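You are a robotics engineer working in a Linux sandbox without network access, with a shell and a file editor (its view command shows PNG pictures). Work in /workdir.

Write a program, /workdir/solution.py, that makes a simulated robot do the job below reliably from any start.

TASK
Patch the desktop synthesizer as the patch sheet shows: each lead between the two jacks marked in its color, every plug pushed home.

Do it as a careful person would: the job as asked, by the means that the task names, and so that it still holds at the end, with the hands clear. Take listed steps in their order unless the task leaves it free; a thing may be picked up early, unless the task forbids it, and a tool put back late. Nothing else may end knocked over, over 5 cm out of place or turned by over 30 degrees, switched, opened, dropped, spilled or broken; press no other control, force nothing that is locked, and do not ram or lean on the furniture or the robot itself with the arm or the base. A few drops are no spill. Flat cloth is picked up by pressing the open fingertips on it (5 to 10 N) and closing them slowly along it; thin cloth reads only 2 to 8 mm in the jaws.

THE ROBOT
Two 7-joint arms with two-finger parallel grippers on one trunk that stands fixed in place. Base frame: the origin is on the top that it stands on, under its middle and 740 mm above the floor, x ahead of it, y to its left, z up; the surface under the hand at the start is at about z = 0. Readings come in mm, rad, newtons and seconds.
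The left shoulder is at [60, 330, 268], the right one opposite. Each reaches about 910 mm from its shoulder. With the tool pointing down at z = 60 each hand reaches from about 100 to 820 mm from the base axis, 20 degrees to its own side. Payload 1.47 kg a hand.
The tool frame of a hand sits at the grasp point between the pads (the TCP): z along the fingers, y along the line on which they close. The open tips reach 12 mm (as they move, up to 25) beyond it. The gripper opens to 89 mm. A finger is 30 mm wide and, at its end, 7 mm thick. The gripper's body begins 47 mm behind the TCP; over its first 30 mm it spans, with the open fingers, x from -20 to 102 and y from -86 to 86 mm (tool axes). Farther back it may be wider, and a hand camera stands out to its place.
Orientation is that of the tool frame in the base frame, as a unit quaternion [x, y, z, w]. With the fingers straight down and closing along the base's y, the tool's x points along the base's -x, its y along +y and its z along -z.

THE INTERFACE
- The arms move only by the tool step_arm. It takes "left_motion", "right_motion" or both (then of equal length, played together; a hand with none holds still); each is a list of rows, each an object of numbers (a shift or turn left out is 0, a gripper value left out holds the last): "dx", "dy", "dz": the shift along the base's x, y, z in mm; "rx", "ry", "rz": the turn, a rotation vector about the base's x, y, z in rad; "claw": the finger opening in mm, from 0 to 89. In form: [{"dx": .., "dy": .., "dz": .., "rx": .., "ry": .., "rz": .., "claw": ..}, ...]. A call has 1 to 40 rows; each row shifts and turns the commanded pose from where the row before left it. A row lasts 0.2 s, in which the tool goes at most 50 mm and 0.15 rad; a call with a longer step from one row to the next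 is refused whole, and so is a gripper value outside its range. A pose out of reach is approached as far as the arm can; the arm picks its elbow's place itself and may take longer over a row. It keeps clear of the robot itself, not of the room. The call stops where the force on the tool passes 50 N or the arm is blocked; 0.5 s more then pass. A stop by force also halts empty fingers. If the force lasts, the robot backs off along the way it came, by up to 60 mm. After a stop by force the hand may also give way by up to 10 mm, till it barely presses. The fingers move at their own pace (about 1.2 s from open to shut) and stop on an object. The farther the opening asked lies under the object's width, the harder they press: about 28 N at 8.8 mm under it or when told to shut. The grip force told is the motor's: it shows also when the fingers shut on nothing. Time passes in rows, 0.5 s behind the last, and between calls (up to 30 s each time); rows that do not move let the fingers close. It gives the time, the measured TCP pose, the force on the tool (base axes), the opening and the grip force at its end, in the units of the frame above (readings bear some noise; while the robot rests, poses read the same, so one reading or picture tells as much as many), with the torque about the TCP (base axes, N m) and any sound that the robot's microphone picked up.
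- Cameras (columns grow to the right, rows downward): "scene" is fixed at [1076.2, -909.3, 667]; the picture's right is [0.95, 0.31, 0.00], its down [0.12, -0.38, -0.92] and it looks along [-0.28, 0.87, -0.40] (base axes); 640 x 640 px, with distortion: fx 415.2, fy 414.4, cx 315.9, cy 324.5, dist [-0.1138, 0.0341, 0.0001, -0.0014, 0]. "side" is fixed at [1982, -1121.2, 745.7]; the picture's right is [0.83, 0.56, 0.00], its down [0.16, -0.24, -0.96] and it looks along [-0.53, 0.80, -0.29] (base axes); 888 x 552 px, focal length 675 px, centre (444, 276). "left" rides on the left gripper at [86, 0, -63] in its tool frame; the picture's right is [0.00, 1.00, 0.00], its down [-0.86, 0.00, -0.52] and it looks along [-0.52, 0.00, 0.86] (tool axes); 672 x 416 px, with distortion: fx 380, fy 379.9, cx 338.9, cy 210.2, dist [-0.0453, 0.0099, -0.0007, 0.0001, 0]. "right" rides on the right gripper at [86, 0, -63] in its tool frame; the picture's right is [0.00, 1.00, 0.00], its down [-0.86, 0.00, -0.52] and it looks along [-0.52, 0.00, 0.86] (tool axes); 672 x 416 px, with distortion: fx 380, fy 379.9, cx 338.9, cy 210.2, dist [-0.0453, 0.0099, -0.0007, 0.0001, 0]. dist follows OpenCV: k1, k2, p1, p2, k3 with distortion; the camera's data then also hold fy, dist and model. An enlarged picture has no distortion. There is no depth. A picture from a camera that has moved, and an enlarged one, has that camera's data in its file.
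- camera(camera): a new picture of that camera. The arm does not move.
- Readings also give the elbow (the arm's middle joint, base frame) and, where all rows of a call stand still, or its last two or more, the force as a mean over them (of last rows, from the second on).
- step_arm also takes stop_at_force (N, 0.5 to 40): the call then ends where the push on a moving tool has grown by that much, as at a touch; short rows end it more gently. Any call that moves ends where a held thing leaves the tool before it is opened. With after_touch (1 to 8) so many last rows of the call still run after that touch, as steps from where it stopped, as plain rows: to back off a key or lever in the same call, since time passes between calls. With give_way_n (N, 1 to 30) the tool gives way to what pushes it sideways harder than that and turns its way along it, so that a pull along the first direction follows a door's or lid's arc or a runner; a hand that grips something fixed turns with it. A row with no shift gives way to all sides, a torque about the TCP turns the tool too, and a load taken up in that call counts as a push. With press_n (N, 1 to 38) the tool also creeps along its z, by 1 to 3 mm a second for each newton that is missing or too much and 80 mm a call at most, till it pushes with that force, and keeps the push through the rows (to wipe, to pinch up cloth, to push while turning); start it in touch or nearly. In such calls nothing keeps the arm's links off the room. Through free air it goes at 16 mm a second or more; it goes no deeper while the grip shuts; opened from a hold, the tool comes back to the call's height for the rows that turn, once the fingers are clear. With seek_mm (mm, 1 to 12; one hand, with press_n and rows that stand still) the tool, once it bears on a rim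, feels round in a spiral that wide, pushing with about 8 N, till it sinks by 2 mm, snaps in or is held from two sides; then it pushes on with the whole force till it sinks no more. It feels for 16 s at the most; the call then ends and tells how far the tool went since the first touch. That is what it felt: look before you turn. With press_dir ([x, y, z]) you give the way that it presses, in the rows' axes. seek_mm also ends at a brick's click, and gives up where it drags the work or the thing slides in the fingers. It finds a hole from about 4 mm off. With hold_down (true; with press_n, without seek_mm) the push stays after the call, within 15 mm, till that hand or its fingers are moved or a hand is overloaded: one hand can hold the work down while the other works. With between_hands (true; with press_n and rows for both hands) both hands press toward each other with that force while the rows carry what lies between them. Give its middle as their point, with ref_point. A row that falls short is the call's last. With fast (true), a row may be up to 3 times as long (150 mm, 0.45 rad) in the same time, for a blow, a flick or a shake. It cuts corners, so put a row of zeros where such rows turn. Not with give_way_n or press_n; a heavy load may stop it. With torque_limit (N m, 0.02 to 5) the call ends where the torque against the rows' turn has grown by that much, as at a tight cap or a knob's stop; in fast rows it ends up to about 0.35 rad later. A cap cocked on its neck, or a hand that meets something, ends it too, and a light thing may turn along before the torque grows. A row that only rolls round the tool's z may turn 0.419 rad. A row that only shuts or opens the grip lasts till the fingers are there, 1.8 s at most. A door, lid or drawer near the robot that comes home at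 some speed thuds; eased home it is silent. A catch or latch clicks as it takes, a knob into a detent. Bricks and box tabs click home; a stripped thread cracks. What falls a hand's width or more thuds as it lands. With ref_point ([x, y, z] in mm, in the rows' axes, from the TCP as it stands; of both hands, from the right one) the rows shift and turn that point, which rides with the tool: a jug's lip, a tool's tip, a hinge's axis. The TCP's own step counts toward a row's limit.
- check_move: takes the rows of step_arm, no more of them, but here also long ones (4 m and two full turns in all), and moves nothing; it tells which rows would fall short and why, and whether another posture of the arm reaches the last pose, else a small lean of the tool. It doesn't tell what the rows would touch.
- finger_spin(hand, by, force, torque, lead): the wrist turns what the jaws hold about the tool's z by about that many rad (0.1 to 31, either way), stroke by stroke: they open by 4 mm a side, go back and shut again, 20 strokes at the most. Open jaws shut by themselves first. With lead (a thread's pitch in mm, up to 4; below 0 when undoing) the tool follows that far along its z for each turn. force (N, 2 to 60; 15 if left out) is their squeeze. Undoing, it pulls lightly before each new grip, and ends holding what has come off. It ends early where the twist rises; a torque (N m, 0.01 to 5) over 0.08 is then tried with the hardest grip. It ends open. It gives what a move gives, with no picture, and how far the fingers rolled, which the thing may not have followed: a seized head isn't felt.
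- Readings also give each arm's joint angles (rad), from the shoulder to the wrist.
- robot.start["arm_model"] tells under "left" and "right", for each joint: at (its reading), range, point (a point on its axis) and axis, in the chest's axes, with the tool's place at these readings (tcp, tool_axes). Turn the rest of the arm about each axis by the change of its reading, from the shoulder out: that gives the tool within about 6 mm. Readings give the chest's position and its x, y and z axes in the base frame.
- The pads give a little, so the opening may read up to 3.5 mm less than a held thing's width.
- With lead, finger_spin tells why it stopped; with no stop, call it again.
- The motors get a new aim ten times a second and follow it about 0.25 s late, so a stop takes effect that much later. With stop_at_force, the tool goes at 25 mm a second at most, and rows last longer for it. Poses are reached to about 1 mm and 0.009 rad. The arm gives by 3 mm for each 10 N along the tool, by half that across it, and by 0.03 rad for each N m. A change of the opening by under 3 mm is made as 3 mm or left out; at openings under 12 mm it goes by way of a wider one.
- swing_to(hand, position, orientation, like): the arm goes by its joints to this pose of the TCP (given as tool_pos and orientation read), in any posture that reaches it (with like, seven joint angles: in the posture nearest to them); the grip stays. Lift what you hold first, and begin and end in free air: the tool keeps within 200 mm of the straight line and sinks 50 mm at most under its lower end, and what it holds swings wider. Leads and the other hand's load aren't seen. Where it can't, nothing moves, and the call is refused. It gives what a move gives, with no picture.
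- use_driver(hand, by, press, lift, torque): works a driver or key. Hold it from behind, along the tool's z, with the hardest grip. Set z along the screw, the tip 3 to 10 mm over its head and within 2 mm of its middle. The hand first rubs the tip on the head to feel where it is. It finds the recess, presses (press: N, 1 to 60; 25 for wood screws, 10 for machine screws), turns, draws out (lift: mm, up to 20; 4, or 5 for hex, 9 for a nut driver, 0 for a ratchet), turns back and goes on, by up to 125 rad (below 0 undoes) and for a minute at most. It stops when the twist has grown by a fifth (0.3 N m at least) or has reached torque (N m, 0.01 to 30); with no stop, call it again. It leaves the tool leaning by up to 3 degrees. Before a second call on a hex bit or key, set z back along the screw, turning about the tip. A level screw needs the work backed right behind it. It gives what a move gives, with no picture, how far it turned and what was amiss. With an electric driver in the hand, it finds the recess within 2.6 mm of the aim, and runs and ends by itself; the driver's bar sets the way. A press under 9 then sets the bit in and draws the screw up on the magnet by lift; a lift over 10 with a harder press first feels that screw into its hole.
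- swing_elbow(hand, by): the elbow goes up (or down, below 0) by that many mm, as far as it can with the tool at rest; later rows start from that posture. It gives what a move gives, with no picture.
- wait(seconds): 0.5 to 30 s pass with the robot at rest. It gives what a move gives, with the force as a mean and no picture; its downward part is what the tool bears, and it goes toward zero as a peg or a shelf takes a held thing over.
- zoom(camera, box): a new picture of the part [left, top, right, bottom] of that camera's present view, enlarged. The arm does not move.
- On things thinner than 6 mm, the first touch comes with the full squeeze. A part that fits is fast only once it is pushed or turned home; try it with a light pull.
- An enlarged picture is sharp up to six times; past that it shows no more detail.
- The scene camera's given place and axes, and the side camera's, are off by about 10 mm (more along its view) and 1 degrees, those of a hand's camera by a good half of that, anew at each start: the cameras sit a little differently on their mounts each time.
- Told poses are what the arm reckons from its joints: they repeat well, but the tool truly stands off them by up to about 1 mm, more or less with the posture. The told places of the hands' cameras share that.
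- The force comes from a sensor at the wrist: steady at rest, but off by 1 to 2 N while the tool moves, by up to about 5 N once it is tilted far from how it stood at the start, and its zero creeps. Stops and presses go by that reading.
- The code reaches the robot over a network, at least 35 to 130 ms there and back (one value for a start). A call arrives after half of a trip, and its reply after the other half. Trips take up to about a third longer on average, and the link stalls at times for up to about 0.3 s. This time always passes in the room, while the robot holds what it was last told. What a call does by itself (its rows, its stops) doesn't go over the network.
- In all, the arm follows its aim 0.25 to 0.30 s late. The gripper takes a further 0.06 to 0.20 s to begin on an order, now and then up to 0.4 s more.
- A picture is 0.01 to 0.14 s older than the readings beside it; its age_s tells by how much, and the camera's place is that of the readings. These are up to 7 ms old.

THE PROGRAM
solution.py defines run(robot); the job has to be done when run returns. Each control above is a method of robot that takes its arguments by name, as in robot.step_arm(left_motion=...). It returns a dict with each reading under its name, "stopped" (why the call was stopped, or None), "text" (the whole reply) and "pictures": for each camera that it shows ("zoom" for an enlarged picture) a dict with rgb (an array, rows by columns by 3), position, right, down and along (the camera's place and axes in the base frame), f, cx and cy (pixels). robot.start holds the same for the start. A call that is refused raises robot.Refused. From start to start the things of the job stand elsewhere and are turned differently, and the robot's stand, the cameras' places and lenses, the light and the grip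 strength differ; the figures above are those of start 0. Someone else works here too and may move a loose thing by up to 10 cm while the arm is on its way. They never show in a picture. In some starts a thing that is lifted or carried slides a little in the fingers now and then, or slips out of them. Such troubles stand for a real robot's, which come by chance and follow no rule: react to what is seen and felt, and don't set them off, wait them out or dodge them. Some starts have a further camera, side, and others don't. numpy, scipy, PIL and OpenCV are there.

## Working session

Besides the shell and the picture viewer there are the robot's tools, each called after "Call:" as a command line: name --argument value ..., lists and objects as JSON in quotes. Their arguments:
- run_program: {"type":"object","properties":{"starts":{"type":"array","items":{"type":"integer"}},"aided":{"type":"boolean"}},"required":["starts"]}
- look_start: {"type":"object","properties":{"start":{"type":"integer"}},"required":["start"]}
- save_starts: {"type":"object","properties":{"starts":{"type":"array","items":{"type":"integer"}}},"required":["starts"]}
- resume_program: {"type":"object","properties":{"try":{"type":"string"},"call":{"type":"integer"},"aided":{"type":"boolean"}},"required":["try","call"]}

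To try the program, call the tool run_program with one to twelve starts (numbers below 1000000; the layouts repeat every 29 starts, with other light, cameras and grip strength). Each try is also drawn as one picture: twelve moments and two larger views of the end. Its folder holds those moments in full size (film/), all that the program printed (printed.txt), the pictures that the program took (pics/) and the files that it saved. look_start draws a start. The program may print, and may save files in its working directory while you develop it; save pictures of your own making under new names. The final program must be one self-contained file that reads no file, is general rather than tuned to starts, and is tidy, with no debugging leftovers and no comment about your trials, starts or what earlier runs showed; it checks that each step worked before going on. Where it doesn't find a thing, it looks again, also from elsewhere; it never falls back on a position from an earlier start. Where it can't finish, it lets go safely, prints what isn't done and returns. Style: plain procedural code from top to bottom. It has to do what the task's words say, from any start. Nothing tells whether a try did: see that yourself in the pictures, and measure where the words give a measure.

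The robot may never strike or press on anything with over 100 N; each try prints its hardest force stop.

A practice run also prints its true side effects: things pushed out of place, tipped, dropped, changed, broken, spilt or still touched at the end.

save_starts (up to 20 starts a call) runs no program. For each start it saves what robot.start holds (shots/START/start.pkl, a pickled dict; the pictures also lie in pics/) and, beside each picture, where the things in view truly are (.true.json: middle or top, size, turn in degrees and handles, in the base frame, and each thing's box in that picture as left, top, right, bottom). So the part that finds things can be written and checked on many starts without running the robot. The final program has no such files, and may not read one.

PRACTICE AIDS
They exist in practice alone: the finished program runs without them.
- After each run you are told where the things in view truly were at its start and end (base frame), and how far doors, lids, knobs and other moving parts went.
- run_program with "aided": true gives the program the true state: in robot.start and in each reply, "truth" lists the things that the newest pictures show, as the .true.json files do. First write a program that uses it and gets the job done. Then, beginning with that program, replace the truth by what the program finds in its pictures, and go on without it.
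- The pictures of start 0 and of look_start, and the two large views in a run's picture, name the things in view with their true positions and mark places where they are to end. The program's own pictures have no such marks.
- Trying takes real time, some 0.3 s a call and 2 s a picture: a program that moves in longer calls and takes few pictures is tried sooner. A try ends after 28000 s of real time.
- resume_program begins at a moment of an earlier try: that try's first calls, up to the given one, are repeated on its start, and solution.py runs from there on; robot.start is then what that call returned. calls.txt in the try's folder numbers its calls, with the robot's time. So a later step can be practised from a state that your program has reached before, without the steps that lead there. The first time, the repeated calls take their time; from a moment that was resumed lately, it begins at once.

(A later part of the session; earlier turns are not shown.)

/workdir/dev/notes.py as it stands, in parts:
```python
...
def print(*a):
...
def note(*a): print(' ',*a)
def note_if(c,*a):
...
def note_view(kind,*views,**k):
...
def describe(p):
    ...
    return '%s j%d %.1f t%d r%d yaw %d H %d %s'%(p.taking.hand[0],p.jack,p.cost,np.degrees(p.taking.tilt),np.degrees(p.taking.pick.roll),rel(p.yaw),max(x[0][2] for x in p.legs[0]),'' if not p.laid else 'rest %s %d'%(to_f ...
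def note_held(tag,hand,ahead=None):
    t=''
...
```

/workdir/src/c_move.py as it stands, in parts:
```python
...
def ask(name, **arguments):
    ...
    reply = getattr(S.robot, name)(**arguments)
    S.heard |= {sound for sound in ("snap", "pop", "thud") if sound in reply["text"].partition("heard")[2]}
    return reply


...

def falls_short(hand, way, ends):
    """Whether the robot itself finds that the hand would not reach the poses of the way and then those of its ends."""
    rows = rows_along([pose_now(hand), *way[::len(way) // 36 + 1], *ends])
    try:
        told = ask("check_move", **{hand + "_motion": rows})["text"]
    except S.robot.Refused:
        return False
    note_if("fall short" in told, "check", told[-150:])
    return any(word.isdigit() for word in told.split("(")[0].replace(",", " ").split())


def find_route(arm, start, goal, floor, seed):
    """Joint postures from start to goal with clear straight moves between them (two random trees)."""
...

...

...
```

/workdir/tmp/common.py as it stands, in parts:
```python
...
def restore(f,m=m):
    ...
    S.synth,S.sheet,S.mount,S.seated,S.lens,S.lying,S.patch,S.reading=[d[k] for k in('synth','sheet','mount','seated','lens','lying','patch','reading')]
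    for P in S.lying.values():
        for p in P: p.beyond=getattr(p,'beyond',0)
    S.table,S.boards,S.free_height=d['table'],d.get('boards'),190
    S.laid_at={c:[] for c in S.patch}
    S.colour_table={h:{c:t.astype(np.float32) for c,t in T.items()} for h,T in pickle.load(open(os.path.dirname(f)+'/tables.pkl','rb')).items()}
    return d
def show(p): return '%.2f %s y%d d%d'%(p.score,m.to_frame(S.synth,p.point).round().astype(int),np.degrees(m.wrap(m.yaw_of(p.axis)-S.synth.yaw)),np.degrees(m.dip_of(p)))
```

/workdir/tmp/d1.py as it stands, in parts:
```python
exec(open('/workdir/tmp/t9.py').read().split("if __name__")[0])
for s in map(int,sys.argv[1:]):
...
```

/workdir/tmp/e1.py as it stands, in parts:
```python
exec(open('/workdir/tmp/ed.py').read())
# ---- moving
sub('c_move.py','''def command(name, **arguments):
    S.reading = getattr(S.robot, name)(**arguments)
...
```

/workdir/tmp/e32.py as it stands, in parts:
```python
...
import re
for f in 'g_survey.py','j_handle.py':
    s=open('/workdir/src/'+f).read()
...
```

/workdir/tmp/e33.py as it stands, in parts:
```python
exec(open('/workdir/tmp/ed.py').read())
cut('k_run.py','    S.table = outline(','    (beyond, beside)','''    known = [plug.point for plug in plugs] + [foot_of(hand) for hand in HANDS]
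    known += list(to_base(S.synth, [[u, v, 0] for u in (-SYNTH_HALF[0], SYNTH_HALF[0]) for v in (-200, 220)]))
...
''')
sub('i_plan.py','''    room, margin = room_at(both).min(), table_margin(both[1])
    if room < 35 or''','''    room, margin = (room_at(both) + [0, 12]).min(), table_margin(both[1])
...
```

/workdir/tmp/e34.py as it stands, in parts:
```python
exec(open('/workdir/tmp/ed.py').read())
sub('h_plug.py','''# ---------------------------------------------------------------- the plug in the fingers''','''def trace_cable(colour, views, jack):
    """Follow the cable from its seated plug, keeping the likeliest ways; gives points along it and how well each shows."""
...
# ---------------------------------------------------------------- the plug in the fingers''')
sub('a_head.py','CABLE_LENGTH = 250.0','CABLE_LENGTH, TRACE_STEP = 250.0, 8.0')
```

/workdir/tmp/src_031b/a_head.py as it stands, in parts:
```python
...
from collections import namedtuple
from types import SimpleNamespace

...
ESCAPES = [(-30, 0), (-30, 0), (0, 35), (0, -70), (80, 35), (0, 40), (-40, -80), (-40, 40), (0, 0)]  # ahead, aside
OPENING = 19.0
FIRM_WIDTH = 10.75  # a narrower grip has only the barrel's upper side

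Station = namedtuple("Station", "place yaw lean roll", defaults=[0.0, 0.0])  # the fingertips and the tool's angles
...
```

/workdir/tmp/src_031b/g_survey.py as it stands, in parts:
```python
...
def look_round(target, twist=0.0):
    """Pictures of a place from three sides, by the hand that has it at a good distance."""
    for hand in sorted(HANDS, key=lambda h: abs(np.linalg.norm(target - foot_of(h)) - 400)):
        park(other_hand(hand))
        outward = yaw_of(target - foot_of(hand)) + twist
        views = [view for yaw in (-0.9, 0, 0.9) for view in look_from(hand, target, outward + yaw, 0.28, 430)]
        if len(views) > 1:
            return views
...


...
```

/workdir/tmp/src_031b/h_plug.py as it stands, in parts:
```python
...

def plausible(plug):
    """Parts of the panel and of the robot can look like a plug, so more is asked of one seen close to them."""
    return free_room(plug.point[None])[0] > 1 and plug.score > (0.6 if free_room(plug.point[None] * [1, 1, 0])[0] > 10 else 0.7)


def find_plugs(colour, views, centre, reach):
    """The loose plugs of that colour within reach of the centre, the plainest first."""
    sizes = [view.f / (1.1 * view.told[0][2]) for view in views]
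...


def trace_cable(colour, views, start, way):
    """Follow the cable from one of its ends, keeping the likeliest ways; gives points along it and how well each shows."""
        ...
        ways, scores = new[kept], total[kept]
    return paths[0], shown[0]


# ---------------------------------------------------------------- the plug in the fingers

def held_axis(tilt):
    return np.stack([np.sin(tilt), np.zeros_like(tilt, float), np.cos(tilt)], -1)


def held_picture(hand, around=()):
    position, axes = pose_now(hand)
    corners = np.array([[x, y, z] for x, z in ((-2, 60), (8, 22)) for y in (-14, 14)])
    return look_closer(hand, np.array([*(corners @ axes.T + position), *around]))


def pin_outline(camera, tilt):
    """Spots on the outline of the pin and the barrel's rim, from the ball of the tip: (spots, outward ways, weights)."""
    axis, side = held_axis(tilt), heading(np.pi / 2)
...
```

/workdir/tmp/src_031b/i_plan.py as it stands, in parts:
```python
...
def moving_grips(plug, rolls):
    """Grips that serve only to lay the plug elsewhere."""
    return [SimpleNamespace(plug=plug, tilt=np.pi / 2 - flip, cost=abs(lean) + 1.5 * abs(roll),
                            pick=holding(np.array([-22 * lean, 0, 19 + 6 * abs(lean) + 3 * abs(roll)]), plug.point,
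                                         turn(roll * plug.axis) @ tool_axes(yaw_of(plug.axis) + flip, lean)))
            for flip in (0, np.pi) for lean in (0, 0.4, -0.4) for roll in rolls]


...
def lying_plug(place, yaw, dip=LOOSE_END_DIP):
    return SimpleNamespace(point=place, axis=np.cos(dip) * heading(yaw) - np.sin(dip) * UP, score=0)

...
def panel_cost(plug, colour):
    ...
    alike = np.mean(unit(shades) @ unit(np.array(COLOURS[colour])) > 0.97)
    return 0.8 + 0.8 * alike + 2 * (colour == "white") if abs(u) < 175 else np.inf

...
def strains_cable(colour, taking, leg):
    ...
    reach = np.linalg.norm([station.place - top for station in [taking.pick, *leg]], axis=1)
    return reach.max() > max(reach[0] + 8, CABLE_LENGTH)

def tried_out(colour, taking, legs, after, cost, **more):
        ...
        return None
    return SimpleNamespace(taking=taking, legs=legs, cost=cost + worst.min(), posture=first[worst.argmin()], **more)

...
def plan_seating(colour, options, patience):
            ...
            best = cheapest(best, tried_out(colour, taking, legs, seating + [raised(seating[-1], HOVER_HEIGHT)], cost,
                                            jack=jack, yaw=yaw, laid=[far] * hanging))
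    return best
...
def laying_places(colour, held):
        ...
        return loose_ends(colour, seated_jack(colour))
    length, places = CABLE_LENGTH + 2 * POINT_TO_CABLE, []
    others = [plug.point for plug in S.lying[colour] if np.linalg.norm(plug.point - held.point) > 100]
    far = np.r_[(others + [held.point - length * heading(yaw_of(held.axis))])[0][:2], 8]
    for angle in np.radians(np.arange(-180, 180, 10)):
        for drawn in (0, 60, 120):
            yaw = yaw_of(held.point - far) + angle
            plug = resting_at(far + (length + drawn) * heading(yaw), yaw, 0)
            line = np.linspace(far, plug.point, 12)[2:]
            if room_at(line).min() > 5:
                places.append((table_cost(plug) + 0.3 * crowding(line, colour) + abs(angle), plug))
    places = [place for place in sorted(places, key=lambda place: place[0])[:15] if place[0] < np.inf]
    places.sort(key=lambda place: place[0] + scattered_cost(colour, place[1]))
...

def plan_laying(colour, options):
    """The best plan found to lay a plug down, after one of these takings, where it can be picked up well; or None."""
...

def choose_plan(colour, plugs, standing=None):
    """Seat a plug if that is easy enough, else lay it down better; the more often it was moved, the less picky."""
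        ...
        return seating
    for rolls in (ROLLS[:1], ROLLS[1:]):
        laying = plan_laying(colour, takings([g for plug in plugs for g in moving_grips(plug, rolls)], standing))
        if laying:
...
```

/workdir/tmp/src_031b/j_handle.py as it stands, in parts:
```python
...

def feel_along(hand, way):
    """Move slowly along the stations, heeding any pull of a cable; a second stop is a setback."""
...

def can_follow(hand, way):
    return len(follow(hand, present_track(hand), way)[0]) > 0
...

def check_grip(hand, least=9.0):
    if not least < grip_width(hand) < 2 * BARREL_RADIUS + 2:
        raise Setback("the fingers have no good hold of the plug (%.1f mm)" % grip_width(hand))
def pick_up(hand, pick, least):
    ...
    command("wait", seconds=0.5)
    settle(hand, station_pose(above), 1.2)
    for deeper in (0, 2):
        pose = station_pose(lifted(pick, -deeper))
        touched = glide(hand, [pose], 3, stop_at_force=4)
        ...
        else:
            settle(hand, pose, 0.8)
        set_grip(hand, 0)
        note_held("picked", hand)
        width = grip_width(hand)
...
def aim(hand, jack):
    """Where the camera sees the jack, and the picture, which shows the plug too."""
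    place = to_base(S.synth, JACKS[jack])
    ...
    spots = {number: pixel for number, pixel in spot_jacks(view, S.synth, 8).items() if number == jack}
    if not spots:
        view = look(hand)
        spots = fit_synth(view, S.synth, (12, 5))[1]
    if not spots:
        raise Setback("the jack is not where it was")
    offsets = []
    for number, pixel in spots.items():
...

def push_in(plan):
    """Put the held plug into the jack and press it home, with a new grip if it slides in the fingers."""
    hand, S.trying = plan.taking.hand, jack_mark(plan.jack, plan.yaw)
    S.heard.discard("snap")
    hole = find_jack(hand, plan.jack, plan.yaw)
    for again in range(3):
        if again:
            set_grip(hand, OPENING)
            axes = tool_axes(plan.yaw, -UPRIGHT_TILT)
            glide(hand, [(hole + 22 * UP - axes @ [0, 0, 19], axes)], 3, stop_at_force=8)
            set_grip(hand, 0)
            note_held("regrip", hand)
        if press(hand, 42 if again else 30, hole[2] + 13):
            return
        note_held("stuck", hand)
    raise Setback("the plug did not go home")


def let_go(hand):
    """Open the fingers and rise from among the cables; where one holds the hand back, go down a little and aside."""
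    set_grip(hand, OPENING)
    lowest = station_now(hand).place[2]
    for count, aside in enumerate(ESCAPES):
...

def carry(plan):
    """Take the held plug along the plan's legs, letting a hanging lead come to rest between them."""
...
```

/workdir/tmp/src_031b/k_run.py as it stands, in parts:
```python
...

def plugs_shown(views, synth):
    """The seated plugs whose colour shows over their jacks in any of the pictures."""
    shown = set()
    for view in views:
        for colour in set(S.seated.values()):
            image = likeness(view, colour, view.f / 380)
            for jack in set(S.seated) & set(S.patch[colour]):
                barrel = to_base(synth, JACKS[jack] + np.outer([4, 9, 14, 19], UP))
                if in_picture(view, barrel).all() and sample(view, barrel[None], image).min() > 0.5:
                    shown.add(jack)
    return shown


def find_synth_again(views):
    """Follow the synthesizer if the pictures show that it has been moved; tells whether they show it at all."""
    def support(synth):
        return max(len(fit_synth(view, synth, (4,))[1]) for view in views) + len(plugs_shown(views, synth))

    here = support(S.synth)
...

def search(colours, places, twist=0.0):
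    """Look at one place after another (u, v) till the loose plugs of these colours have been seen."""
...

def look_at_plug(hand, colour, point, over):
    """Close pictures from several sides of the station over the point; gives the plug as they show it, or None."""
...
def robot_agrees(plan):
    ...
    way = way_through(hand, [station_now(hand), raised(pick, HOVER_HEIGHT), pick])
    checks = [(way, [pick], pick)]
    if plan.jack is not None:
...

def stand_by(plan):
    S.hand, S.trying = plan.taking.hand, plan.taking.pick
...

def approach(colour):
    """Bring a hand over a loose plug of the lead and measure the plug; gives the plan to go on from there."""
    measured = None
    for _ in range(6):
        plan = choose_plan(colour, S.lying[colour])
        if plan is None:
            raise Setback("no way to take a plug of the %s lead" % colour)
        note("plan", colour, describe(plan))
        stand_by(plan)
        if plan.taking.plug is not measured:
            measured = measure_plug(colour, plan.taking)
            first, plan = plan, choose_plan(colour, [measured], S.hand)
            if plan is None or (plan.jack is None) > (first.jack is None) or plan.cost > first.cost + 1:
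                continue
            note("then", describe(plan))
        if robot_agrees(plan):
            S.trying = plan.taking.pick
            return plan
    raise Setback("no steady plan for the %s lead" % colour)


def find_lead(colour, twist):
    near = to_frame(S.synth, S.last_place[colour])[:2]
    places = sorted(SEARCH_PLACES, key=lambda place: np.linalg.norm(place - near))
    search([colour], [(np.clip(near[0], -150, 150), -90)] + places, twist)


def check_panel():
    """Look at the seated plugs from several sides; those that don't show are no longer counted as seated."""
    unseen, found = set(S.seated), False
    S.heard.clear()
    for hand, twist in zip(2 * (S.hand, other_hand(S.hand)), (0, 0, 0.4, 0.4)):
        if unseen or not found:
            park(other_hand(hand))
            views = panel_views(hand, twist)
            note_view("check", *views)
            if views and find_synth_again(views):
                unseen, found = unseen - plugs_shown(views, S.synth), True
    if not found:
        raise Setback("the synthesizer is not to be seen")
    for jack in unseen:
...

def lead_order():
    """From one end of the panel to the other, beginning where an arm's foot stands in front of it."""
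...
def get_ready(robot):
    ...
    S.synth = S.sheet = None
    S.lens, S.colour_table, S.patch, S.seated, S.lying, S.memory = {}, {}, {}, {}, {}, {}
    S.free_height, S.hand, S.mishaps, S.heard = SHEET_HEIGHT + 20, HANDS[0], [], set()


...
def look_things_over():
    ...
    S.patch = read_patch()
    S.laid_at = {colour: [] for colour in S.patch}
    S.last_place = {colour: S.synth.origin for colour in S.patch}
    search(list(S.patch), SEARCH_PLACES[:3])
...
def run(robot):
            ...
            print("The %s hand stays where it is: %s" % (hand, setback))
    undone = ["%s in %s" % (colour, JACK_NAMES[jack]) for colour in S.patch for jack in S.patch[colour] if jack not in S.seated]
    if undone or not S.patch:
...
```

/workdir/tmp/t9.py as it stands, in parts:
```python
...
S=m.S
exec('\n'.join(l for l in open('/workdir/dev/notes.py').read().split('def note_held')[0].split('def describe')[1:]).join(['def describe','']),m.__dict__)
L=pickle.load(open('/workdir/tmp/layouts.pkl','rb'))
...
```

```bash
cd /workdir; cat > tmp/e2.py <<'EOF'
exec(open('/workdir/tmp/ed.py').read())
cut('c_move.py','def falls_short(','def find_route(','''def falls_short(hand, way, ends):
    """Whether the robot itself finds that the hand would not follow the poses of the way and then those of its ends."""
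    rows = rows_along([pose_now(hand), *way[::len(way) // 36 + 1], *ends])
    try:
        told = ask("check_move", **{hand + "_motion": rows})["text"]
    except S.robot.Refused:
        return False
    note_if("fall short" in told, "check", len(rows), told[-150:])
    return "fall short" in told


''')
# ---- looking
sub('g_survey.py','''    """Pictures of a place from three sides, by the hand that has it at a good distance."""''',
'''    """Pictures of a place from three sides, by the hand that has it at a good distance; the fingers hide what lies beyond."""''')
sub('g_survey.py','''        outward = yaw_of(target - foot_of(hand)) + twist
        views = [view for yaw in (-0.9, 0, 0.9) for view in look_from(hand, target, outward + yaw, 0.28, 430)]
''','''        yaws = yaw_of(target - foot_of(hand)) + twist + np.array([-0.9, 0, 0.9])
        views = [view for yaw in yaws for view in look_from(hand, target - 45 * heading(yaw), yaw, 0.38, 440)]
''')
cut('h_plug.py','def plausible(','def find_plugs(','''def plausible(plug):
    """A plug lies on something.  Parts of the panel and the robot can look like one, so more is asked close to them."""
    room, beside = free_room(plug.point * [[1, 1, 1], [1, 1, 0]])
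    return room > 1 and height_of(plug.point) < 45 and plug.score > (0.6 if beside > 10 else 0.7)


''')
sub('h_plug.py','''def trace_cable(''','''def plugs_shown(views, synth):
    """For each seated plug, how plainly its colour shows over its jack in the best of the pictures."""
    shown = dict.fromkeys(S.seated, 0.0)
    for view in views:
        for colour in set(S.seated.values()):
            image = likeness(view, colour, view.f / 380)
            for jack in set(S.seated) & set(S.patch[colour]):
                barrel = to_base(synth, JACKS[jack] + np.outer([4, 9, 14, 19], UP))
                seen = sample(view, barrel[None], image)[0] * in_picture(view, barrel)
                shown[jack] = max(shown[jack], (seen.min() + seen.mean()) / 2)
    return shown


def trace_cable(''')
sub('h_plug.py','''    return paths[0], shown[0]

''','''    return paths[0], shown[0]


def cable_holds(colour, views, start, way, loose_ends):
    """Places to take the cable, followed from one end; loose_ends tells whether that end and the other are loose.
    A hold is like a level plug that points along the cable to a loose plug, which lies so much beyond it."""
    points, shown = trace_cable(colour, views, start, way)
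    holds = []
    for k in range(2, len(points) - 2):
        along = unit(points[k + 2] - points[k - 2])
        lengths = np.where(loose_ends, [k * TRACE_STEP, CABLE_LENGTH - k * TRACE_STEP], np.inf) + POINT_TO_CABLE
        if min(shown[k - 2:k + 3].min(), shown[:k + 3].mean()) > 0.5 and abs(along[2]) < 0.7 and lengths.min() < 170:
            holds.append(SimpleNamespace(point=points[k] - UP * min(height_of(points[k]) - LEAST_HEIGHT, 8),
                                         axis=heading(yaw_of(along if lengths.argmin() else -along)), beyond=lengths.min()))
    return holds

''')
# ---- planning
sub('i_plan.py','''    return [SimpleNamespace(plug=plug, tilt=np.pi / 2 - flip, cost=abs(lean) + 1.5 * abs(roll),
                            pick=holding(np.array([-22 * lean, 0, 19 + 6 * abs(lean) + 3 * abs(roll)]), plug.point,
                                         turn(roll * plug.axis) @ tool_axes(yaw_of(plug.axis) + flip, lean)))
            for flip in (0, np.pi) for lean in (0, 0.4, -0.4) for roll in rolls]
''','''    grips, arches = [], arch_points()
    for flip, lean, roll in product((0, np.pi), (0, 0.4, -0.4), rolls):
        pick = holding(np.array([-22 * lean, 0, 19 + 6 * abs(lean) + 3 * abs(roll)]), plug.point,
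                       turn(roll * plug.axis) @ tool_axes(yaw_of(plug.axis) + flip, lean))
        cost = abs(lean) + 1.5 * abs(roll) + plug.beyond / 60 + brushing(pick, arches)
        grips.append(SimpleNamespace(plug=plug, tilt=np.pi / 2 - flip, cost=cost, pick=pick))
    return [grip for grip in grips if gripper_fits(grip.pick)]
''')
sub('a_head.py','from types import','from itertools import combinations, product\nfrom types import')
sub('i_plan.py','np.sin(dip) * UP, score=0)','np.sin(dip) * UP, beyond=0, score=0)')
sub('i_plan.py','2 * (colour == "white")','3 * (colour == "white")')
sub('i_plan.py','reach[0] + 8, CABLE_LENGTH)','reach[0] + 8, CABLE_LENGTH - taking.plug.beyond)')
sub('i_plan.py','''legs=legs, cost=cost''','''legs=legs, after=after, cost=cost''')
sub('i_plan.py','''jack=jack, yaw=yaw, laid=[far] * hanging))''','''jack=jack, yaw=yaw, mark=jack_mark(jack, yaw), laid=[far] * hanging))''')
cut('i_plan.py','''    length, places = CABLE_LENGTH + 2''','''    places = [place for place in sorted(places''','''    length, places = CABLE_LENGTH + 2 * POINT_TO_CABLE, []
    others = [plug.point for plug in S.lying[colour] if np.linalg.norm(plug.point - held.point - held.beyond * held.axis) > 100]
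    far = np.r_[(others + [held.point - (length - held.beyond) * heading(yaw_of(held.axis))])[0][:2], 8]
    for angle, drawn in product(np.radians(np.arange(-180, 180, 10)), (0, 60, 120)):
        yaw = yaw_of(held.point - far) + angle
        plug = resting_at(far + (length + drawn) * heading(yaw), yaw, 0)
        line = np.linspace(far, plug.point, 12)[2:]
        if room_at(line + CLUTTER_HEIGHT * UP).min() > 5:
            over_panel = room_at(line).min() < 5
            places.append((table_cost(plug) + 0.3 * crowding(line, colour) + abs(angle) + 4 * over_panel, plug))
''')
cut('i_plan.py','def plan_laying(','def choose_plan(','''def laying_station(taking, laid):
    """The hand's place when it lets go, for the plug to lie like this."""
    old, new = (tool_axes(yaw_of(plug.axis), -dip_of(plug)) for plug in (taking.plug, laid))
    position, axes = station_pose(taking.pick)
    place = laid.point + 7 * UP - taking.plug.beyond * (laid.axis - 0.2 * UP)
    return holding((taking.plug.point - position) @ axes, place, new @ old.T @ axes)


def laying_legs(colour, taking, down):
    """The way to over that place; a plug that hangs from the held cable is lifted as far as the cable allows."""
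    pick = taking.pick
    level = max(pick.place[2] + 45, down.place[2] + 25, carry_height(pick.place, down.place, arch_points()) - 25)
    for height in np.unique(level + taking.plug.beyond * np.array([-0.2, 0, 0.35, 0.7]))[::-1]:
        leg = way_through(taking.hand, [pick, raised(pick, height), raised(down, height), lifted(down, 25)])
        if not strains_cable(colour, taking, leg):
            return [leg]
    return None


def plan_laying(colour, options):
    """The best plan found to lay a plug down, after one of these takings, where it can be picked up well; or None."""
    best, before = None, S.laid_at[colour] + [plug.point for plug in S.lying[colour]]
    choices = [(cost + taking.cost + 2 * sum(np.linalg.norm(laid.point - old) < 45 for old in before), taking, laid)
               for held in {id(taking.plug): taking.plug for taking in options}.values()
               for cost, laid in laying_places(colour, held) for taking in options if taking.plug is held]
    for cost, taking, laid in sorted(choices, key=lambda choice: choice[0] + choice[1].tracks[2].min())[:400]:
        if best and cost + taking.tracks[2].min() > best.cost - 0.1:
            break
        down, other_end = laying_station(taking, laid), laid.point - LOOSE_END_REACH * heading(yaw_of(laid.axis))
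        winding = windings(taking.hand, taking.pick, down, other_end, yaw_of(-taking.plug.axis) - taking.pick.yaw)[0]
        if winding < np.pi and gripper_fits(down):
            after = [lifted(down, 25), down, raised(down, HOVER_HEIGHT)]
            best = cheapest(best, tried_out(colour, taking, laying_legs(colour, taking, down), after,
                                            cost + mishaps(taking.hand, down), jack=None, mark=down, laid=[laid]))
    return best


def best_laying(colour, plugs, standing):
    """Rolled grips are tried only where the straight ones give no plan."""
    for rolls in (ROLLS[:1], ROLLS[1:]):
        plan = plan_laying(colour, takings([grip for plug in plugs for grip in moving_grips(plug, rolls)], standing))
        if plan:
            return plan
    return None


''')
cut('i_plan.py','''    for rolls in (ROLLS[:1], ROLLS[1:]):
        laying =''',None,'''    laying = best_laying(colour, plugs, standing)
    return laying if seating is None or laying and laying.cost < seating.cost - 1 else seating
''')
# ---- handling
cut('j_handle.py','def feel_along(','def can_follow(','''def has_reached(hand, station):
    return np.linalg.norm(station_now(hand).place - station.place) < 8


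def feel_along(hand, way):
    """Move slowly along the stations, heeding any pull of a cable; a second stop is a setback."""
    if glide(hand, [station_pose(station) for station in way], 12, stop_at_force=4.5) or not has_reached(hand, way[-1]):
        note_stop("felt", hand, nearest_station(hand, way), len(way))
        check_grip(hand)
        go_along(hand, way[nearest_station(hand, way):], 12, stop_at_force=4.5)


def check_place(hand, station, mark):
    """The arm may stop short without a word; then the place that is marked is shunned from now on."""
    if not has_reached(hand, station):
        note("short", S.reading["text"][:300])
        S.mishaps.append((hand, mark, HOPELESS, 0.3))
        raise Setback("the arm did not get there")


''')
sub('j_handle.py','''def check_grip(hand, least=9.0):
    if not least < grip_width(hand) <''','''def check_grip(hand, least=None):
    if not (least or S.least_width) < grip_width(hand) <''')
sub('j_handle.py','''    settle(hand, station_pose(above), 1.2)
''','''    settle(hand, station_pose(above), 1.2)
    check_place(hand, above, pick)
''')
sub('j_handle.py','''            settle(hand, pose, 0.8)
''','''            settle(hand, pose, 0.8)
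            check_place(hand, pick, pick)
''')
sub('j_handle.py','''    """Where the camera sees the jack, and the picture, which shows the plug too."""''',
'''    """Where the camera sees the jack, or else the panel round it, and a picture that shows the plug."""''')
sub('j_handle.py','''    if not spots:
        raise Setback("the jack is not where it was")
''','''    if not spots:
        if spot_jacks(view, S.synth, 2.5) or max(plugs_shown([view], S.synth).values(), default=0) > PLAIN:
            note("blind")
            return place, close
        raise Setback("the jack is not where it was")
''')
sub('a_head.py','OPENING = 19.0\n','PLAIN, FAINT = 0.65, 0.3  # how well a seated plug shows\nOPENING = 19.0\n')
sub('a_head.py','''FIRM_WIDTH = 10.75  # a narrower grip has only the barrel's upper side''','''FIRM_WIDTH = 10.75  # a narrower grip has only the barrel's upper side
LEAST_ON_PLUG, LEAST_ON_CABLE = 9.0, 0.5  # a narrower grip has lost it''')
cut('j_handle.py','def push_in(','def let_go(','''def push_in(plan):
    """Put the held plug into the jack and press it home, with a new grip if it slides in the fingers."""
    hand, S.trying = plan.taking.hand, plan.mark
    S.heard.discard("snap")
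    hole = find_jack(hand, plan.jack, plan.yaw)
    if press(hand, 30, hole[2] + 13):
        return
    for height in (22, 28, 22):
        note_held("stuck", hand)
        set_grip(hand, OPENING)
        axes = tool_axes(plan.yaw, -UPRIGHT_TILT)
        glide(hand, [(hole + height * UP - axes @ [0, 0, 19], axes)], 3, stop_at_force=8)
        set_grip(hand, 0)
        check_grip(hand, 4)
        if press(hand, 42, hole[2] + 13):
            return
    if not glide(hand, [shifted(pose_now(hand), 20 * UP)], 4, stop_at_force=7):
        raise Setback("the plug did not go home")
    S.silent.add(plan.jack)


''')
cut('j_handle.py','def carry(plan)',None,'''def carry(colour, plan):
    """Take the held plug along the plan's legs, letting a hanging lead come to rest between them."""
    hand, S.way_back, S.trailing = plan.taking.hand, [plan.taking.pick], False
    for count, leg in enumerate(plan.legs):
        S.way_back = S.way_back + leg
        if count:
            note_hang(plan)
            command("wait", seconds=2)
            S.lying[colour], S.trailing = plan.laid, True
        feel_along(hand, leg)
        check_grip(hand)
        check_place(hand, leg[-1], plan.mark)
    note_far(plan)
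    if plan.jack is None:
        glide(hand, [shifted(pose_now(hand), -25 * UP)], 5, stop_at_force=4)


def carry_out(colour, plan):
    hand, S.tilt, by_cable = plan.taking.hand, plan.taking.tilt, plan.taking.plug.beyond > 0
    S.least_width = LEAST_ON_CABLE if by_cable else LEAST_ON_PLUG
    pick_up(hand, plan.taking.pick, S.least_width if plan.jack is None else FIRM_WIDTH)
    carry(colour, plan)
    if plan.jack is None:
        S.laid_at[colour].append(plan.laid[0].point)
        S.last_place[colour] = plan.laid[0].point
    else:
        push_in(plan)
        S.seated[plan.jack] = colour
    S.lying[colour] = [] if by_cable else plan.laid
    let_go(hand)
    note_far(plan)


def carry_back(hand):
    """Take the held plug back the way it came, which also undoes what its cable has caught on, and set it down."""
    pick, way = S.way_back[0], S.way_back[1:]
    feel_along(hand, way[nearest_station(hand, way)::-1])
    glide(hand, [station_pose(lifted(pick, 3))], 4, stop_at_force=3)


def lay_aside(hand, colour):
    """Lay the held plug of a trailing lead where it can be picked up well; gives the plugs as they then lie."""
    axis = pose_now(hand)[1] @ held_axis(max(S.tilt, 0.9))
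    plug = SimpleNamespace(point=pinch_now(hand) + (PINCH_TO_TIP - POINT_TO_TIP) * axis, axis=axis, beyond=0)
    plan = plan_laying(colour, [SimpleNamespace(hand=hand, plug=plug, pick=station_now(hand), cost=0, tracks=present_track(hand))])
    if plan is None:
        return []
    carry(colour, plan)
    return plan.laid


def is_holding(hand):
    return LEAST_ON_CABLE < grip_width(hand) < OPENING - 3


def sink(hand):
    """Go down as far as there is room, so that what the fingers hold does not fall."""
    way = way_through(hand, [station_now(hand), raised(station_now(hand), 20)])
    while not can_follow(hand, way):
        way.pop()
    glide(hand, [station_pose(station) for station in way], 8, stop_at_force=3)


def put_down(hand, colour):
    """After a setback: lay down what the fingers may hold, and lift the hand clear."""
    laid = []
    try:
        if is_holding(hand):
            S.least_width = LEAST_ON_CABLE
            if np.linalg.norm(pinch_now(hand) - to_base(S.synth, JACKS), axis=1).min() < 45:
                go_along(hand, [lifted(station_now(hand), 20)], 5, stop_at_force=6)
            laid = lay_aside(hand, colour) if S.trailing else []
            if not laid:
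                carry_back(hand)
    except Setback as setback:
        print("While laying it down:", setback)
        if is_holding(hand):
            sink(hand)
    S.lying[colour] = laid
    let_go(hand)
''')
# ---- the job
cut('k_run.py','def plugs_shown(','def find_synth_again(','')
sub('k_run.py','''        return max(len(fit_synth(view, synth, (4,))[1]) for view in views) + len(plugs_shown(views, synth))
''','''        jacks = max(len(fit_synth(view, synth, (4,))[1]) for view in views)
        return jacks + sum(shown > PLAIN for shown in plugs_shown(views, synth).values())
''')
cut('k_run.py','def search(','def look_at_plug(','''def likeliest(colour, plugs):
    """Of the plugs that were seen, the plainest that can be the lead's loose ones."""
    def joined(a, b):
        return 20 < np.linalg.norm(a - b) < CABLE_LENGTH + 70

    if seated_jack(colour) is None:
        groups = [[plug] for plug in plugs] + [[a, b] for a, b in combinations(plugs, 2) if joined(a.point, b.point)]
    else:
        groups = [[plug] for plug in plugs if joined(plug.point, to_base(S.synth, JACKS[seated_jack(colour)]))]
    return max(groups, key=lambda group: sum(plug.score - 0.55 for plug in group), default=[])


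def search(colours, places, twist=0.0):
    """Look at one place after another (u, v) till the loose plugs of these colours, or at length one, have been seen."""
    seen = {colour: [] for colour in colours}
    for count, (u, v) in enumerate(places):
        missing = [colour for colour in colours if not seen[colour]
                   or count < 3 and sum(plug.score > 0.75 for plug in S.lying[colour]) < loose_count(colour)]
        if not missing:
            return
        target = to_base(S.synth, [u, v, -PANEL_HEIGHT])
        views = look_round(target, twist)
        note_view("search", *views, centre=target)
        if abs(u) < SYNTH_HALF[0] and views:
            find_synth_again(views)
        for colour in missing:
            seen[colour] += find_plugs(colour, views, target, 290)
            S.lying[colour] = likeliest(colour, seen[colour])
            note("found", colour, *map(show, S.lying[colour]))


''')
cut('k_run.py','''    checks = [(way, [pick], pick)]''','def stand_by(','''    for stations, ends, mark in ((way[:-1], way[-1:], pick), (way + sum(plan.legs, []), plan.after[:-1], plan.mark)):
        if falls_short(hand, list(map(station_pose, stations)), list(map(station_pose, ends))):
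            S.mishaps.append((hand, mark, HOPELESS, 0.2))
            return False
    return True


''')
cut('k_run.py','def approach(','def lead_order(','''def approach(colour):
    """Bring a hand over a loose plug of the lead and measure the plug; gives the plan to go on from there, or None."""
    measured = None
    for _ in range(6):
        first = choose_plan(colour, S.lying[colour])
        if first is None:
            break
        note("plan", colour, describe(first))
        stand_by(first)
        fresh = first.taking.plug is not measured
        measured = measure_plug(colour, first.taking) if fresh else measured
        plan = choose_plan(colour, [measured], S.hand)
        if plan is None or (plan.jack is None) > (first.jack is None) or plan.cost > first.cost + 1:
            if not fresh:
                S.mishaps.append((S.hand, first.taking.pick, 1.5, 0.6))
            if fresh or plan is None:
                continue
        note("then", describe(plan))
        if robot_agrees(plan):
            S.trying = plan.taking.pick
            return plan
    return None


def find_holds(colour):
    """Look at the lead from six sides, for the best few places at which its cable can be taken."""
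    ends = [(plug.point - POINT_TO_CABLE * plug.axis, -plug.axis, (True, loose_count(colour) == 2)) for plug in S.lying[colour]]
    if seated_jack(colour) is not None:
        ends.append((to_base(S.synth, JACKS[seated_jack(colour)] + 35 * UP), UP, (False, True)))
    if not ends:
        raise Setback("the %s lead is not to be seen" % colour)
    middle = np.mean([end[0] for end in ends], 0) * [1, 1, 0]
    views = look_round(middle, -0.45) + look_round(middle, 0.45)
    note_view("cable", *views, colour=colour)
    grips = [grip for end in ends if views for hold in cable_holds(colour, views, *end) for grip in moving_grips(hold, ROLLS[:3])]
    holds = []
    for grip in sorted(grips, key=lambda grip: grip.cost + sum(mishaps(hand, grip.pick) for hand in HANDS)):
        if all(np.linalg.norm(grip.plug.point - hold.point) > 28 for hold in holds):
            holds.append(grip.plug)
    note("holds", *["%d %s" % (h.beyond, to_frame(S.synth, h.point).round()) for h in holds])
    return holds[:5]


def approach_cable(colour):
    """Where no plug can be taken: bring a hand over the cable; gives a plan to lay the lead better by it."""
    holds = find_holds(colour)
    for _ in range(4):
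        first = best_laying(colour, holds, None)
        if first is None:
            break
        note("plan cable", colour, first.taking.plug.beyond, describe(first))
        stand_by(first)
        plan = best_laying(colour, [first.taking.plug], S.hand)
        if plan and robot_agrees(plan):
            S.trying = plan.taking.pick
            return plan
        S.mishaps.append((S.hand, first.taking.pick, 1.5, 0.6))
    raise Setback("no way to take the %s lead" % colour)


def find_lead(colour, twist):
    """Search round the lead's seated end, or else outward from where it last was."""
    if seated_jack(colour) is None:
        near = to_frame(S.synth, S.last_place[colour])[:2]
        places = [(np.clip(near[0], -150, 150), -90)] + sorted(SEARCH_PLACES, key=lambda place: np.linalg.norm(place - near))
    else:
        u = JACKS[seated_jack(colour), 0]
        places = [(u, -110), (u - 140, 10), (u + 140, 10)]
    search([colour], places, twist)


def check_panel():
    """Look at the seated plugs from several sides; one that doesn't show is no longer counted as seated.
    After the sound of a plug coming out, the doubt goes against the least plain one."""
    enough, views = PLAIN if "pop" in S.heard else FAINT, []
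    S.heard.clear()
    for hand, twist in zip(2 * (S.hand, other_hand(S.hand)), (0, 0, 0.4, 0.4)):
        park(other_hand(hand))
        seen = panel_views(hand, twist)
        note_view("check", *seen)
        if seen and find_synth_again(seen):
            views += seen
            if min(plugs_shown(views, S.synth).values(), default=1) > enough:
                return
    if not views:
        raise Setback("the synthesizer is not to be seen")
    shown = plugs_shown(views, S.synth)
    for jack in [jack for jack in shown if shown[jack] <= max(FAINT, min(shown.values()))]:
        colour = S.seated.pop(jack)
        S.lying[colour], S.last_place[colour] = [], to_base(S.synth, JACKS[jack])
        print("No %s plug shows in %s." % (colour, JACK_NAMES[jack]))


def patch_lead(colour):
    """Seat the lead's loose plugs, looking anew after a setback; by the cable after three, and no more after five in a row."""
    setbacks = 0
    for attempt in range(11):
        if loose_count(colour) == 0 or setbacks == 5:
            return
        try:
            S.trying = None
            if setbacks or "pop" in S.heard:
                check_panel()
            if not S.lying[colour]:
                find_lead(colour, 0.5 * (attempt % 3 - 1))
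            plan = approach(colour) if setbacks != 3 else None
            carry_out(colour, plan or approach_cable(colour))
            note_scene(colour)
            setbacks = 0
        except Setback as setback:
            print("The %s lead: %s" % (colour, setback))
            note_scene("fail_" + colour)
            setbacks += 1
            if S.trying is not None:
                S.mishaps.append((S.hand, S.trying, 1.5, 0.6))
                S.last_place[colour] = S.trying.place
            put_down(S.hand, colour)


''')
sub('k_run.py','''    S.free_height, S.hand, S.mishaps, S.heard = SHEET_HEIGHT + 20, HANDS[0], [], set()
''','''    S.free_height, S.hand, S.mishaps, S.heard, S.silent = SHEET_HEIGHT + 20, HANDS[0], [], set(), set()
''')
sub('k_run.py','''    S.laid_at = {colour: [] for colour in S.patch}
''','''    S.laid_at, S.lying = ({colour: [] for colour in S.patch} for _ in range(2))
''')
cut('k_run.py','''    undone = [''',None,'''    undone = ["%s in %s%s" % (colour, JACK_NAMES[jack], " (it sticks there, but gave no snap)" * (jack in S.seated))
              for colour in S.patch for jack in S.patch[colour] if jack not in S.seated or jack in S.silent]
    if undone or not S.patch:
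        print("Not done:", ", ".join(undone) or "no lead is patched")
    else:
        print("All leads are patched.")
''')
s=open('/workdir/dev/notes.py').read()
if 'def show(' not in s:
    s=s.replace('def note_held(',"def show(p): return '%.2f %s y%d d%d'%(p.score,to_frame(S.synth,p.point).round().astype(int),np.degrees(wrap(yaw_of(p.axis)-S.synth.yaw)),np.degrees(dip_of(p)))\ndef note_held(",1)
    open('/workdir/dev/notes.py','w').write(s)
EOF
python3 tmp/e2.py && ./b.sh dev/truth.py && python3 -c "import solution" && cat tmp/t9.py | head -50
```

```text
import sys,os; sys.path.insert(0,'/workdir')
import pickle,time,glob,numpy as np,cv2,json
import solution as m
from types import SimpleNamespace as NS
np.set_printoptions(precision=1,suppress=True,linewidth=170)
S=m.S
exec('\n'.join(l for l in open('/workdir/dev/notes.py').read().split('def note_held')[0].split('def describe')[1:]).join(['def describe','']),m.__dict__)
L=pickle.load(open('/workdir/tmp/layouts.pkl','rb'))
RL=pickle.load(open('/workdir/tmp/layouts_real.pkl','rb'))
import copy
def setup(s):
    d=copy.deepcopy(RL.get(s) or L[s])
    m.get_ready(NS(start=pickle.load(open(f'/workdir/shots/{s}/start.pkl','rb'))))
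    S.synth,S.sheet,S.patch=d['synth'],d['sheet'],d['patch']; S.free_height=190; S.lying=d['lying']
    for c,p in S.lying.items():
        if len(p)==1: p.append(NS(point=p[0].point-294*p[0].axis,axis=-p[0].axis))
    def lane(c,a,b,w):
        A,B=S.lying[a],S.lying[b]
        S.lying[c]=[NS(point=p.point+w*(min(B,key=lambda o:np.linalg.norm(o.point-p.point)).point-p.point),axis=p.axis) for p in A]
    if s not in RL: lane('pink','yellow','blue',.5); lane('white','yellow','blue',-.5); lane('purple','red','green',-1)
    m.map_table()
    S.laid_at={c:[] for c in S.patch}
    S.reading=dict(S.reading)
    for h in m.HANDS: S.reading[h+'_joint angles']=m.PARKED
def play(N=8):
    for c in m.lead_order()[:N]:
        for k in range(4):
            if not m.loose_count(c): break
            t=time.time(); p=m.choose_plan(c,S.lying[c])
            print(c[:3] if k==0 else '|',p and m.describe(p).replace('array','').replace('  ',' '),'%.0fs'%(time.time()-t),end='\n' if p is None or k==3 or p.jack is not None and m.loose_count(c)==1 else ' ')
            if p is None: break
            S.reading[p.taking.hand+'_joint angles']=p.posture; S.reading[m.other_hand(p.taking.hand)+'_joint angles']=m.PARKED
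            if p.jack is None: S.lying[c]=p.laid; S.laid_at[c].append(p.laid[0].point); continue
            S.seated[p.jack]=c
            S.lying[c]=p.laid
        for j in S.patch[c]: S.seated[j]=c
        S.lying[c]=[]
if __name__=='__main__':
  for s in map(int,sys.argv[1:]):
    setup(s); print('start',s,'feet',np.array([m.to_frame(S.synth,m.foot_of(h)) for h in m.HANDS])[:,:2].ravel().round())
    play(int(os.environ.get('N',8)))
```

```bash
cd /workdir; cat > tmp/e3.py <<'EOF'
exec(open('/workdir/tmp/ed.py').read())
sub('c_move.py','("snap", "pop", "thud")','("snap", "pop")')
sub('j_handle.py','''with a new grip if it slides in the fingers."""''','''with a new grip if it slides in the fingers.
    Tells whether it snapped in; if not, it sticks there all the same."""''')
sub('j_handle.py','''    if press(hand, 30, hole[2] + 13):
        return
''','''    if press(hand, 30, hole[2] + 13):
        return True
''')
sub('j_handle.py','''        if press(hand, 42, hole[2] + 13):
            return
''','''        if press(hand, 42, hole[2] + 13):
            return True
''')
sub('j_handle.py','''    S.silent.add(plan.jack)
''','''    return False
''')
sub('j_handle.py','''        push_in(plan)
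        S.seated[plan.jack] = colour
''','''        S.snapped[plan.jack] = push_in(plan)
        S.seated[plan.jack] = colour
''')
sub('j_handle.py','''    pick_up(hand, plan.taking.pick, S.least''','''    S.way_back, S.trailing = [plan.taking.pick] * 2, False
    pick_up(hand, plan.taking.pick, S.least''')
sub('k_run.py','''S.heard, S.silent = SHEET_HEIGHT + 20, HANDS[0], [], set(), set()''','''S.heard = SHEET_HEIGHT + 20, HANDS[0], [], set()''')
sub('k_run.py','''S.seated, S.lying, S.memory = {}, {}, {}, {}, {}, {}''','''S.seated, S.snapped, S.memory = {}, {}, {}, {}, {}, {}''')
sub('k_run.py','''if jack not in S.seated or jack in S.silent]''','''if not (jack in S.seated and S.snapped[jack])]''')
s=open('/workdir/tmp/t9.py').read()
s=s.replace("    m.map_table()\n","    for P in S.lying.values():\n        for p in P: p.beyond=0\n    m.map_table()\n")
open('/workdir/tmp/t9.py','w').write(s)
EOF
python3 tmp/e3.py && ./b.sh dev/truth.py && cat > tmp/r1.py <<'EOF'
from t9 import *
import collections
C=collections.Counter()
for s in range(29):
    if s==22: continue
    setup(s); row=[]
    for (u,v),tw in [(p,0) for p in m.SEARCH_PLACES[:3]]+[((-200,-110),.5),((178,-110),-.5),((-340,10),0),((318,10),.5),((0,10),0),((-146,0),.45),((124,-56),-.45)]:
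        T=m.to_base(S.synth,[u,v,-50]); r=[]
        for sh,sl,di in((0,.28,430),(45,.38,440)):
            n=0
            for h in sorted(m.HANDS,key=lambda h:abs(np.linalg.norm(T-m.foot_of(h))-400)):
                n=sum(len(m.postures(S.arms[h],m.viewpoint(T-sh*m.heading(y),y,sl,di),floor=190))>0 for y in m.yaw_of(T-m.foot_of(h))+tw+np.array([-.9,0,.9]))
                if n>1: break
            r.append(n); C[sh,n]+=1
        row.append('%d%d'%tuple(r))
    if any(x!='33' for x in row): print(s,*row)
print(sorted(C.items()))
EOF
(python3 tmp/r1.py > tmp/r1.txt 2>&1 &); python3 tmp/t9.py 3 2>&1 | cut -c1-200; sleep 20; cat tmp/r1.txt
```

```text
start 3 feet [-488. -216.  171. -189.]
whi move right 6.59 roll 0.0 [([279., 129.])] 12s | r j15 5.1 t55 r0 yaw 80 H 345 rest [-116 -164 -41] -150 1s | r j18 2.1 t55 r0 yaw 20 H 150  0s
blu r j17 4.3 t55 r0 yaw 80 H 345 rest [ -41 -194 -41] -140 9s | l j11 0.8 t55 r0 yaw -120 H 135  0s
pur r j13 4.5 t66 r0 yaw 20 H 345 rest [ -68 -157 -41] -130 6s | l j12 0.6 t55 r0 yaw -120 H 172  0s
pin r j14 4.9 t65 r0 yaw 60 H 540 rest [ -73 -162 -41] -140 8s | l j9 0.9 t55 r0 yaw -120 H 135  0s
gre r j10 4.4 t55 r0 yaw 20 H 345 rest [-149 -130 -41] -140 7s | l j7 1.2 t55 r0 yaw -100 H 135  0s
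yel r j8 6.5 t66 r0 yaw 20 H 540 rest [-203 -130 -41] -140 13s | r j3 1.1 t55 r0 yaw -160 H 135  0s
ora r j4 3.6 t55 r0 yaw -80 H 345 rest [-332  51 -32] 150 12s | r j5 1.3 t55 r0 yaw 160 H 224  0s
red r j2 1.8 t55 r0 yaw 20 H 345 rest [-284 -157 -32] -130 10s | r j1 0.4 t55 r0 yaw -140 H 135  0s
3 33 33 33 33 33 33 33 33 33 22
4 33 22 22 33 33 33 33 33 33 33
6 33 33 33 33 22 33 33 33 33 33
8 33 33 33 33 22 33 33 33 33 33
9 33 33 33 33 33 33 33 33 33 22
12 33 22 33 33 33 33 33 33 33 33
15 33 33 33 33 33 33 33 33 33 23
25 33 22 33 33 33 33 33 33 33 33
26 33 33 33 33 22 33 33 33 33 33
28 33 33 33 33 33 33 33 33 33 23
[((0, 2), 11), ((0, 3), 269), ((45, 2), 9), ((45, 3), 271)]
```

```bash
cd /workdir; cat > tmp/w5.py <<'EOF'
from common import *
import importlib.util
sp=importlib.util.spec_from_file_location('old','/workdir/tmp/sol_old.py'); old=importlib.util.module_from_spec(sp); sp.loader.exec_module(old)
import collections
n=0; D=[]; tt=[0,0]
files=sorted(glob.glob(sys.argv[1]))[::int(sys.argv[2])]
for f in files:
    d=restore(f); restore(f,old); V=d['views']
    if len(V)<2: continue
    cols=[d['colour']] if 'colour' in d else [c for c in S.patch if m.loose_count(c)]
    for c in cols:
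        R=130 if 'colour' in d else 290
        t=time.time(); a=m.find_plugs(c,V,d['centre'],R); tt[0]+=time.time()-t; t=time.time()
        b=[p for p in old.find_plugs(c,V,d['centre'],R)]; tt[1]+=time.time()-t
        if 'colour' in d: a,b=a[:1],b[:1]
        for p in b:
            q=min(a,key=lambda q:np.linalg.norm(q.point-p.point),default=None); n+=1
            if q is None or np.linalg.norm(q.point-p.point)>4 or q.axis@p.axis<0.96: print(f[14:17],f[-15:-4],c,'old',show(p),'new',q and show(q))
            else: D.append((np.linalg.norm(q.point-p.point),q.score-p.score,q.score))
        for q in a:
            if all(np.linalg.norm(q.point-p.point)>4 for p in b): print(f[14:17],f[-15:-4],c,'extra',show(q))
D=np.array(D); print(n,np.percentile(D,[5,50,95],axis=0).T.round(2).tolist(),tt)
EOF
grep -n "def find_plugs" -A3 tmp/sol_old.py | head; (python3 tmp/w5.py 'runs/031_start*/views/*_plug.pkl' 2 > tmp/w5a.txt 2>&1 &); python3 tmp/w5.py 'runs/031_start*/views/0[12]*_search.pkl' 1 | cut -c1-150 | tail -50; cat tmp/w5a.txt | cut -c1-150
```

```text
913:def find_plugs(colour, views, centre, reach, least):
914-    """The loose plugs of that colour within reach of the centre, the plainest first."""
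915-    sizes = [view.f / (1.1 * view.told[0][2]) for view in views]
916-    images = [likeness(view, colour, size) for view, size in zip(views, sizes)]
Traceback (most recent call last):
  File "/workdir/tmp/w5.py", line 14, in <module>
    b=[p for p in old.find_plugs(c,V,d['centre'],R)]; tt[1]+=time.time()-t
                  ~~~~~~~~~~~~~~^^^^^^^^^^^^^^^^^^^
TypeError: find_plugs() missing 1 required positional argument: 'least'Traceback (most recent call last):
  File "/workdir/tmp/w5.py", line 14, in <module>
    b=[p for p in old.find_plugs(c,V,d['centre'],R)]; tt[1]+=time.time()-t
                  ~~~~~~~~~~~~~~^^^^^^^^^^^^^^^^^^^
TypeError: find_plugs() missing 1 required positional argument: 'least'
```

```bash
cd /workdir; grep -n "find_plugs(" tmp/sol_old.py; sed -i "s/b=\[p for p in old.find_plugs(c,V,d\['centre'\],R)\]/b=[p for p in old.find_plugs(c,V,d['centre'],R,0.55) if old.plausible(p)]/" tmp/w5.py; (python3 tmp/w5.py 'runs/031_start*/views/*_plug.pkl' 2 > tmp/w5a.txt 2>&1 &); python3 tmp/w5.py 'runs/031_start*/views/0[12]*_search.pkl' 1 | cut -c1-150 | tail -50; cat tmp/w5a.txt | cut -c1-150
```

```text
913:def find_plugs(colour, views, centre, reach, least):
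1843:            for plug in find_plugs(colour, views, target, 290, 0.6):
1861:            best = max(filter(plausible, find_plugs(colour, views, point, 130, 0.62)), default=None,
Still running in the background as job /tmp/bash_jobs.1000/fbe09d61bd8b (pid 5079).
```

```bash
cd /workdir; cat > tmp/mkres.py <<'EOF'
"""mkres.py PKL BODY.py : writes dev/res.py, which restores S from the pkl and runs the body"""
import sys,pickle,zlib,base64,re,os,numpy as np
f,body=sys.argv[1:3]
d=pickle.load(open(f,'rb')); d.pop('views')
lay=int(re.search(r'start(\d+)',f).group(1))%29
st=pickle.load(open(f'/workdir/shots/{lay}/start.pkl','rb'))
for p in st['pictures'].values(): p.pop('rgb')
st.pop('truth',None)
d['start']=st; d['tables']=pickle.load(open(os.path.dirname(f)+'/tables.pkl','rb'))
blob=base64.b64encode(zlib.compress(pickle.dumps(d),9)).decode()
open('/workdir/dev/res.py','w').write('''
import zlib,base64
_D=pickle.loads(zlib.decompress(base64.b64decode(%r)))
def _run(robot):
    now=robot.r.start; robot.start={**_D['start'],**{k:v for k,v in now.items() if k not in('pictures','arm_model')}}
    get_ready(robot)
    S.synth,S.sheet,S.mount,S.seated,S.lens,S.lying,S.patch,S.table,S.boards=[_D[k] for k in('synth','sheet','mount','seated','lens','lying','patch','table','boards')]
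    for P in S.lying.values():
        for p in P: p.beyond=0
    S.snapped={j:True for j in S.seated}; S.free_height=ARCH_HEIGHT
    S.laid_at={c:[] for c in S.patch}; S.last_place={c:S.synth.origin for c in S.patch}
    S.colour_table={h:{c:t.astype(np.float32) for c,t in T.items()} for h,T in _D['tables'].items()}
    S.hand=min(HANDS,key=lambda h:pose_now(h)[0][2])
    body(robot)
'''%blob+open(body).read())
print(len(blob))
EOF
cat > dev/b300.py <<'EOF'
TMAX=9999
def body(robot):
    hand=S.hand; S.least_width=9; S.tilt=np.radians(55); colour=S.colour='purple'
    far=lying_plug(to_base(S.synth,[-186,-130,-41]),S.synth.yaw+np.radians(-160)); yaw=S.synth.yaw+np.radians(-20)
    seating=seating_stations(12,yaw); here=station_now(hand)
    leg=way_through(hand,hanging_legs(here,seating[0],touchdown_of(far),arch_points(),345)[1])
    note('joints',(joints(hand)*10).round(),'model',can_follow(hand,leg),falls_short(hand,list(map(station_pose,leg)),[]))
    path=[pose_now(hand)]
    for s in leg: path+=between(path[-1],station_pose(s),12,0.08)
    rows=rows_along(path); note(len(rows))
    for k in range(0,len(rows),40):
        command('step_arm',**{hand+'_motion':rows[k:k+40]},stop_at_force=4.5); note(S.reading['text'][:420].replace('\n',' | '))
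        note('joints',(joints(hand)*100).round(),clearance(S.arms[hand],joints(hand)[None]),to_frame(S.synth,station_now(hand).place))
    for k in range(2):
        if not has_reached(hand,leg[-1]):
            glide(hand,[station_pose(s) for s in leg[nearest_station(hand,leg):]],12,stop_at_force=4.5); note(S.reading['text'][:420].replace('\n',' | '))
            note('joints',(joints(hand)*100).round(),to_frame(S.synth,station_now(hand).place))
    note_scene('leg')
    S.lying[colour]=[far]; S.trailing=True; S.way_back=[here]+leg
    S.mishaps.append((hand,jack_mark(12,yaw),HOPELESS,0.3))
    put_down(hand,colour); note_scene('down')
    patch_lead(colour)
EOF
sleep 240; cat /tmp/bash_jobs.1000/fbe09d61bd8b/stdout | tail -50;  cat tmp/w5a.txt | cut -c1-150; ps aux | grep w5 | head -3
```

```text
913:def find_plugs(colour, views, centre, reach, least):
1843:            for plug in find_plugs(colour, views, target, 290, 0.6):
1861:            best = max(filter(plausible, find_plugs(colour, views, point, 130, 0.62)), default=None,
298 s/0655_plug blue old 0.95 [ -27 -175  -41] y171 d30 new 0.95 [ -26 -175  -41] y171 d-11
127 [[0.02, 0.07, 0.38], [-0.0, 0.0, 0.0], [0.83, 0.93, 0.97]] [111.3415253162384, 82.69061660766602]
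agent     5220  0.0  0.0   4320  2656 ?        S    09:34   0:00 grep w5
```

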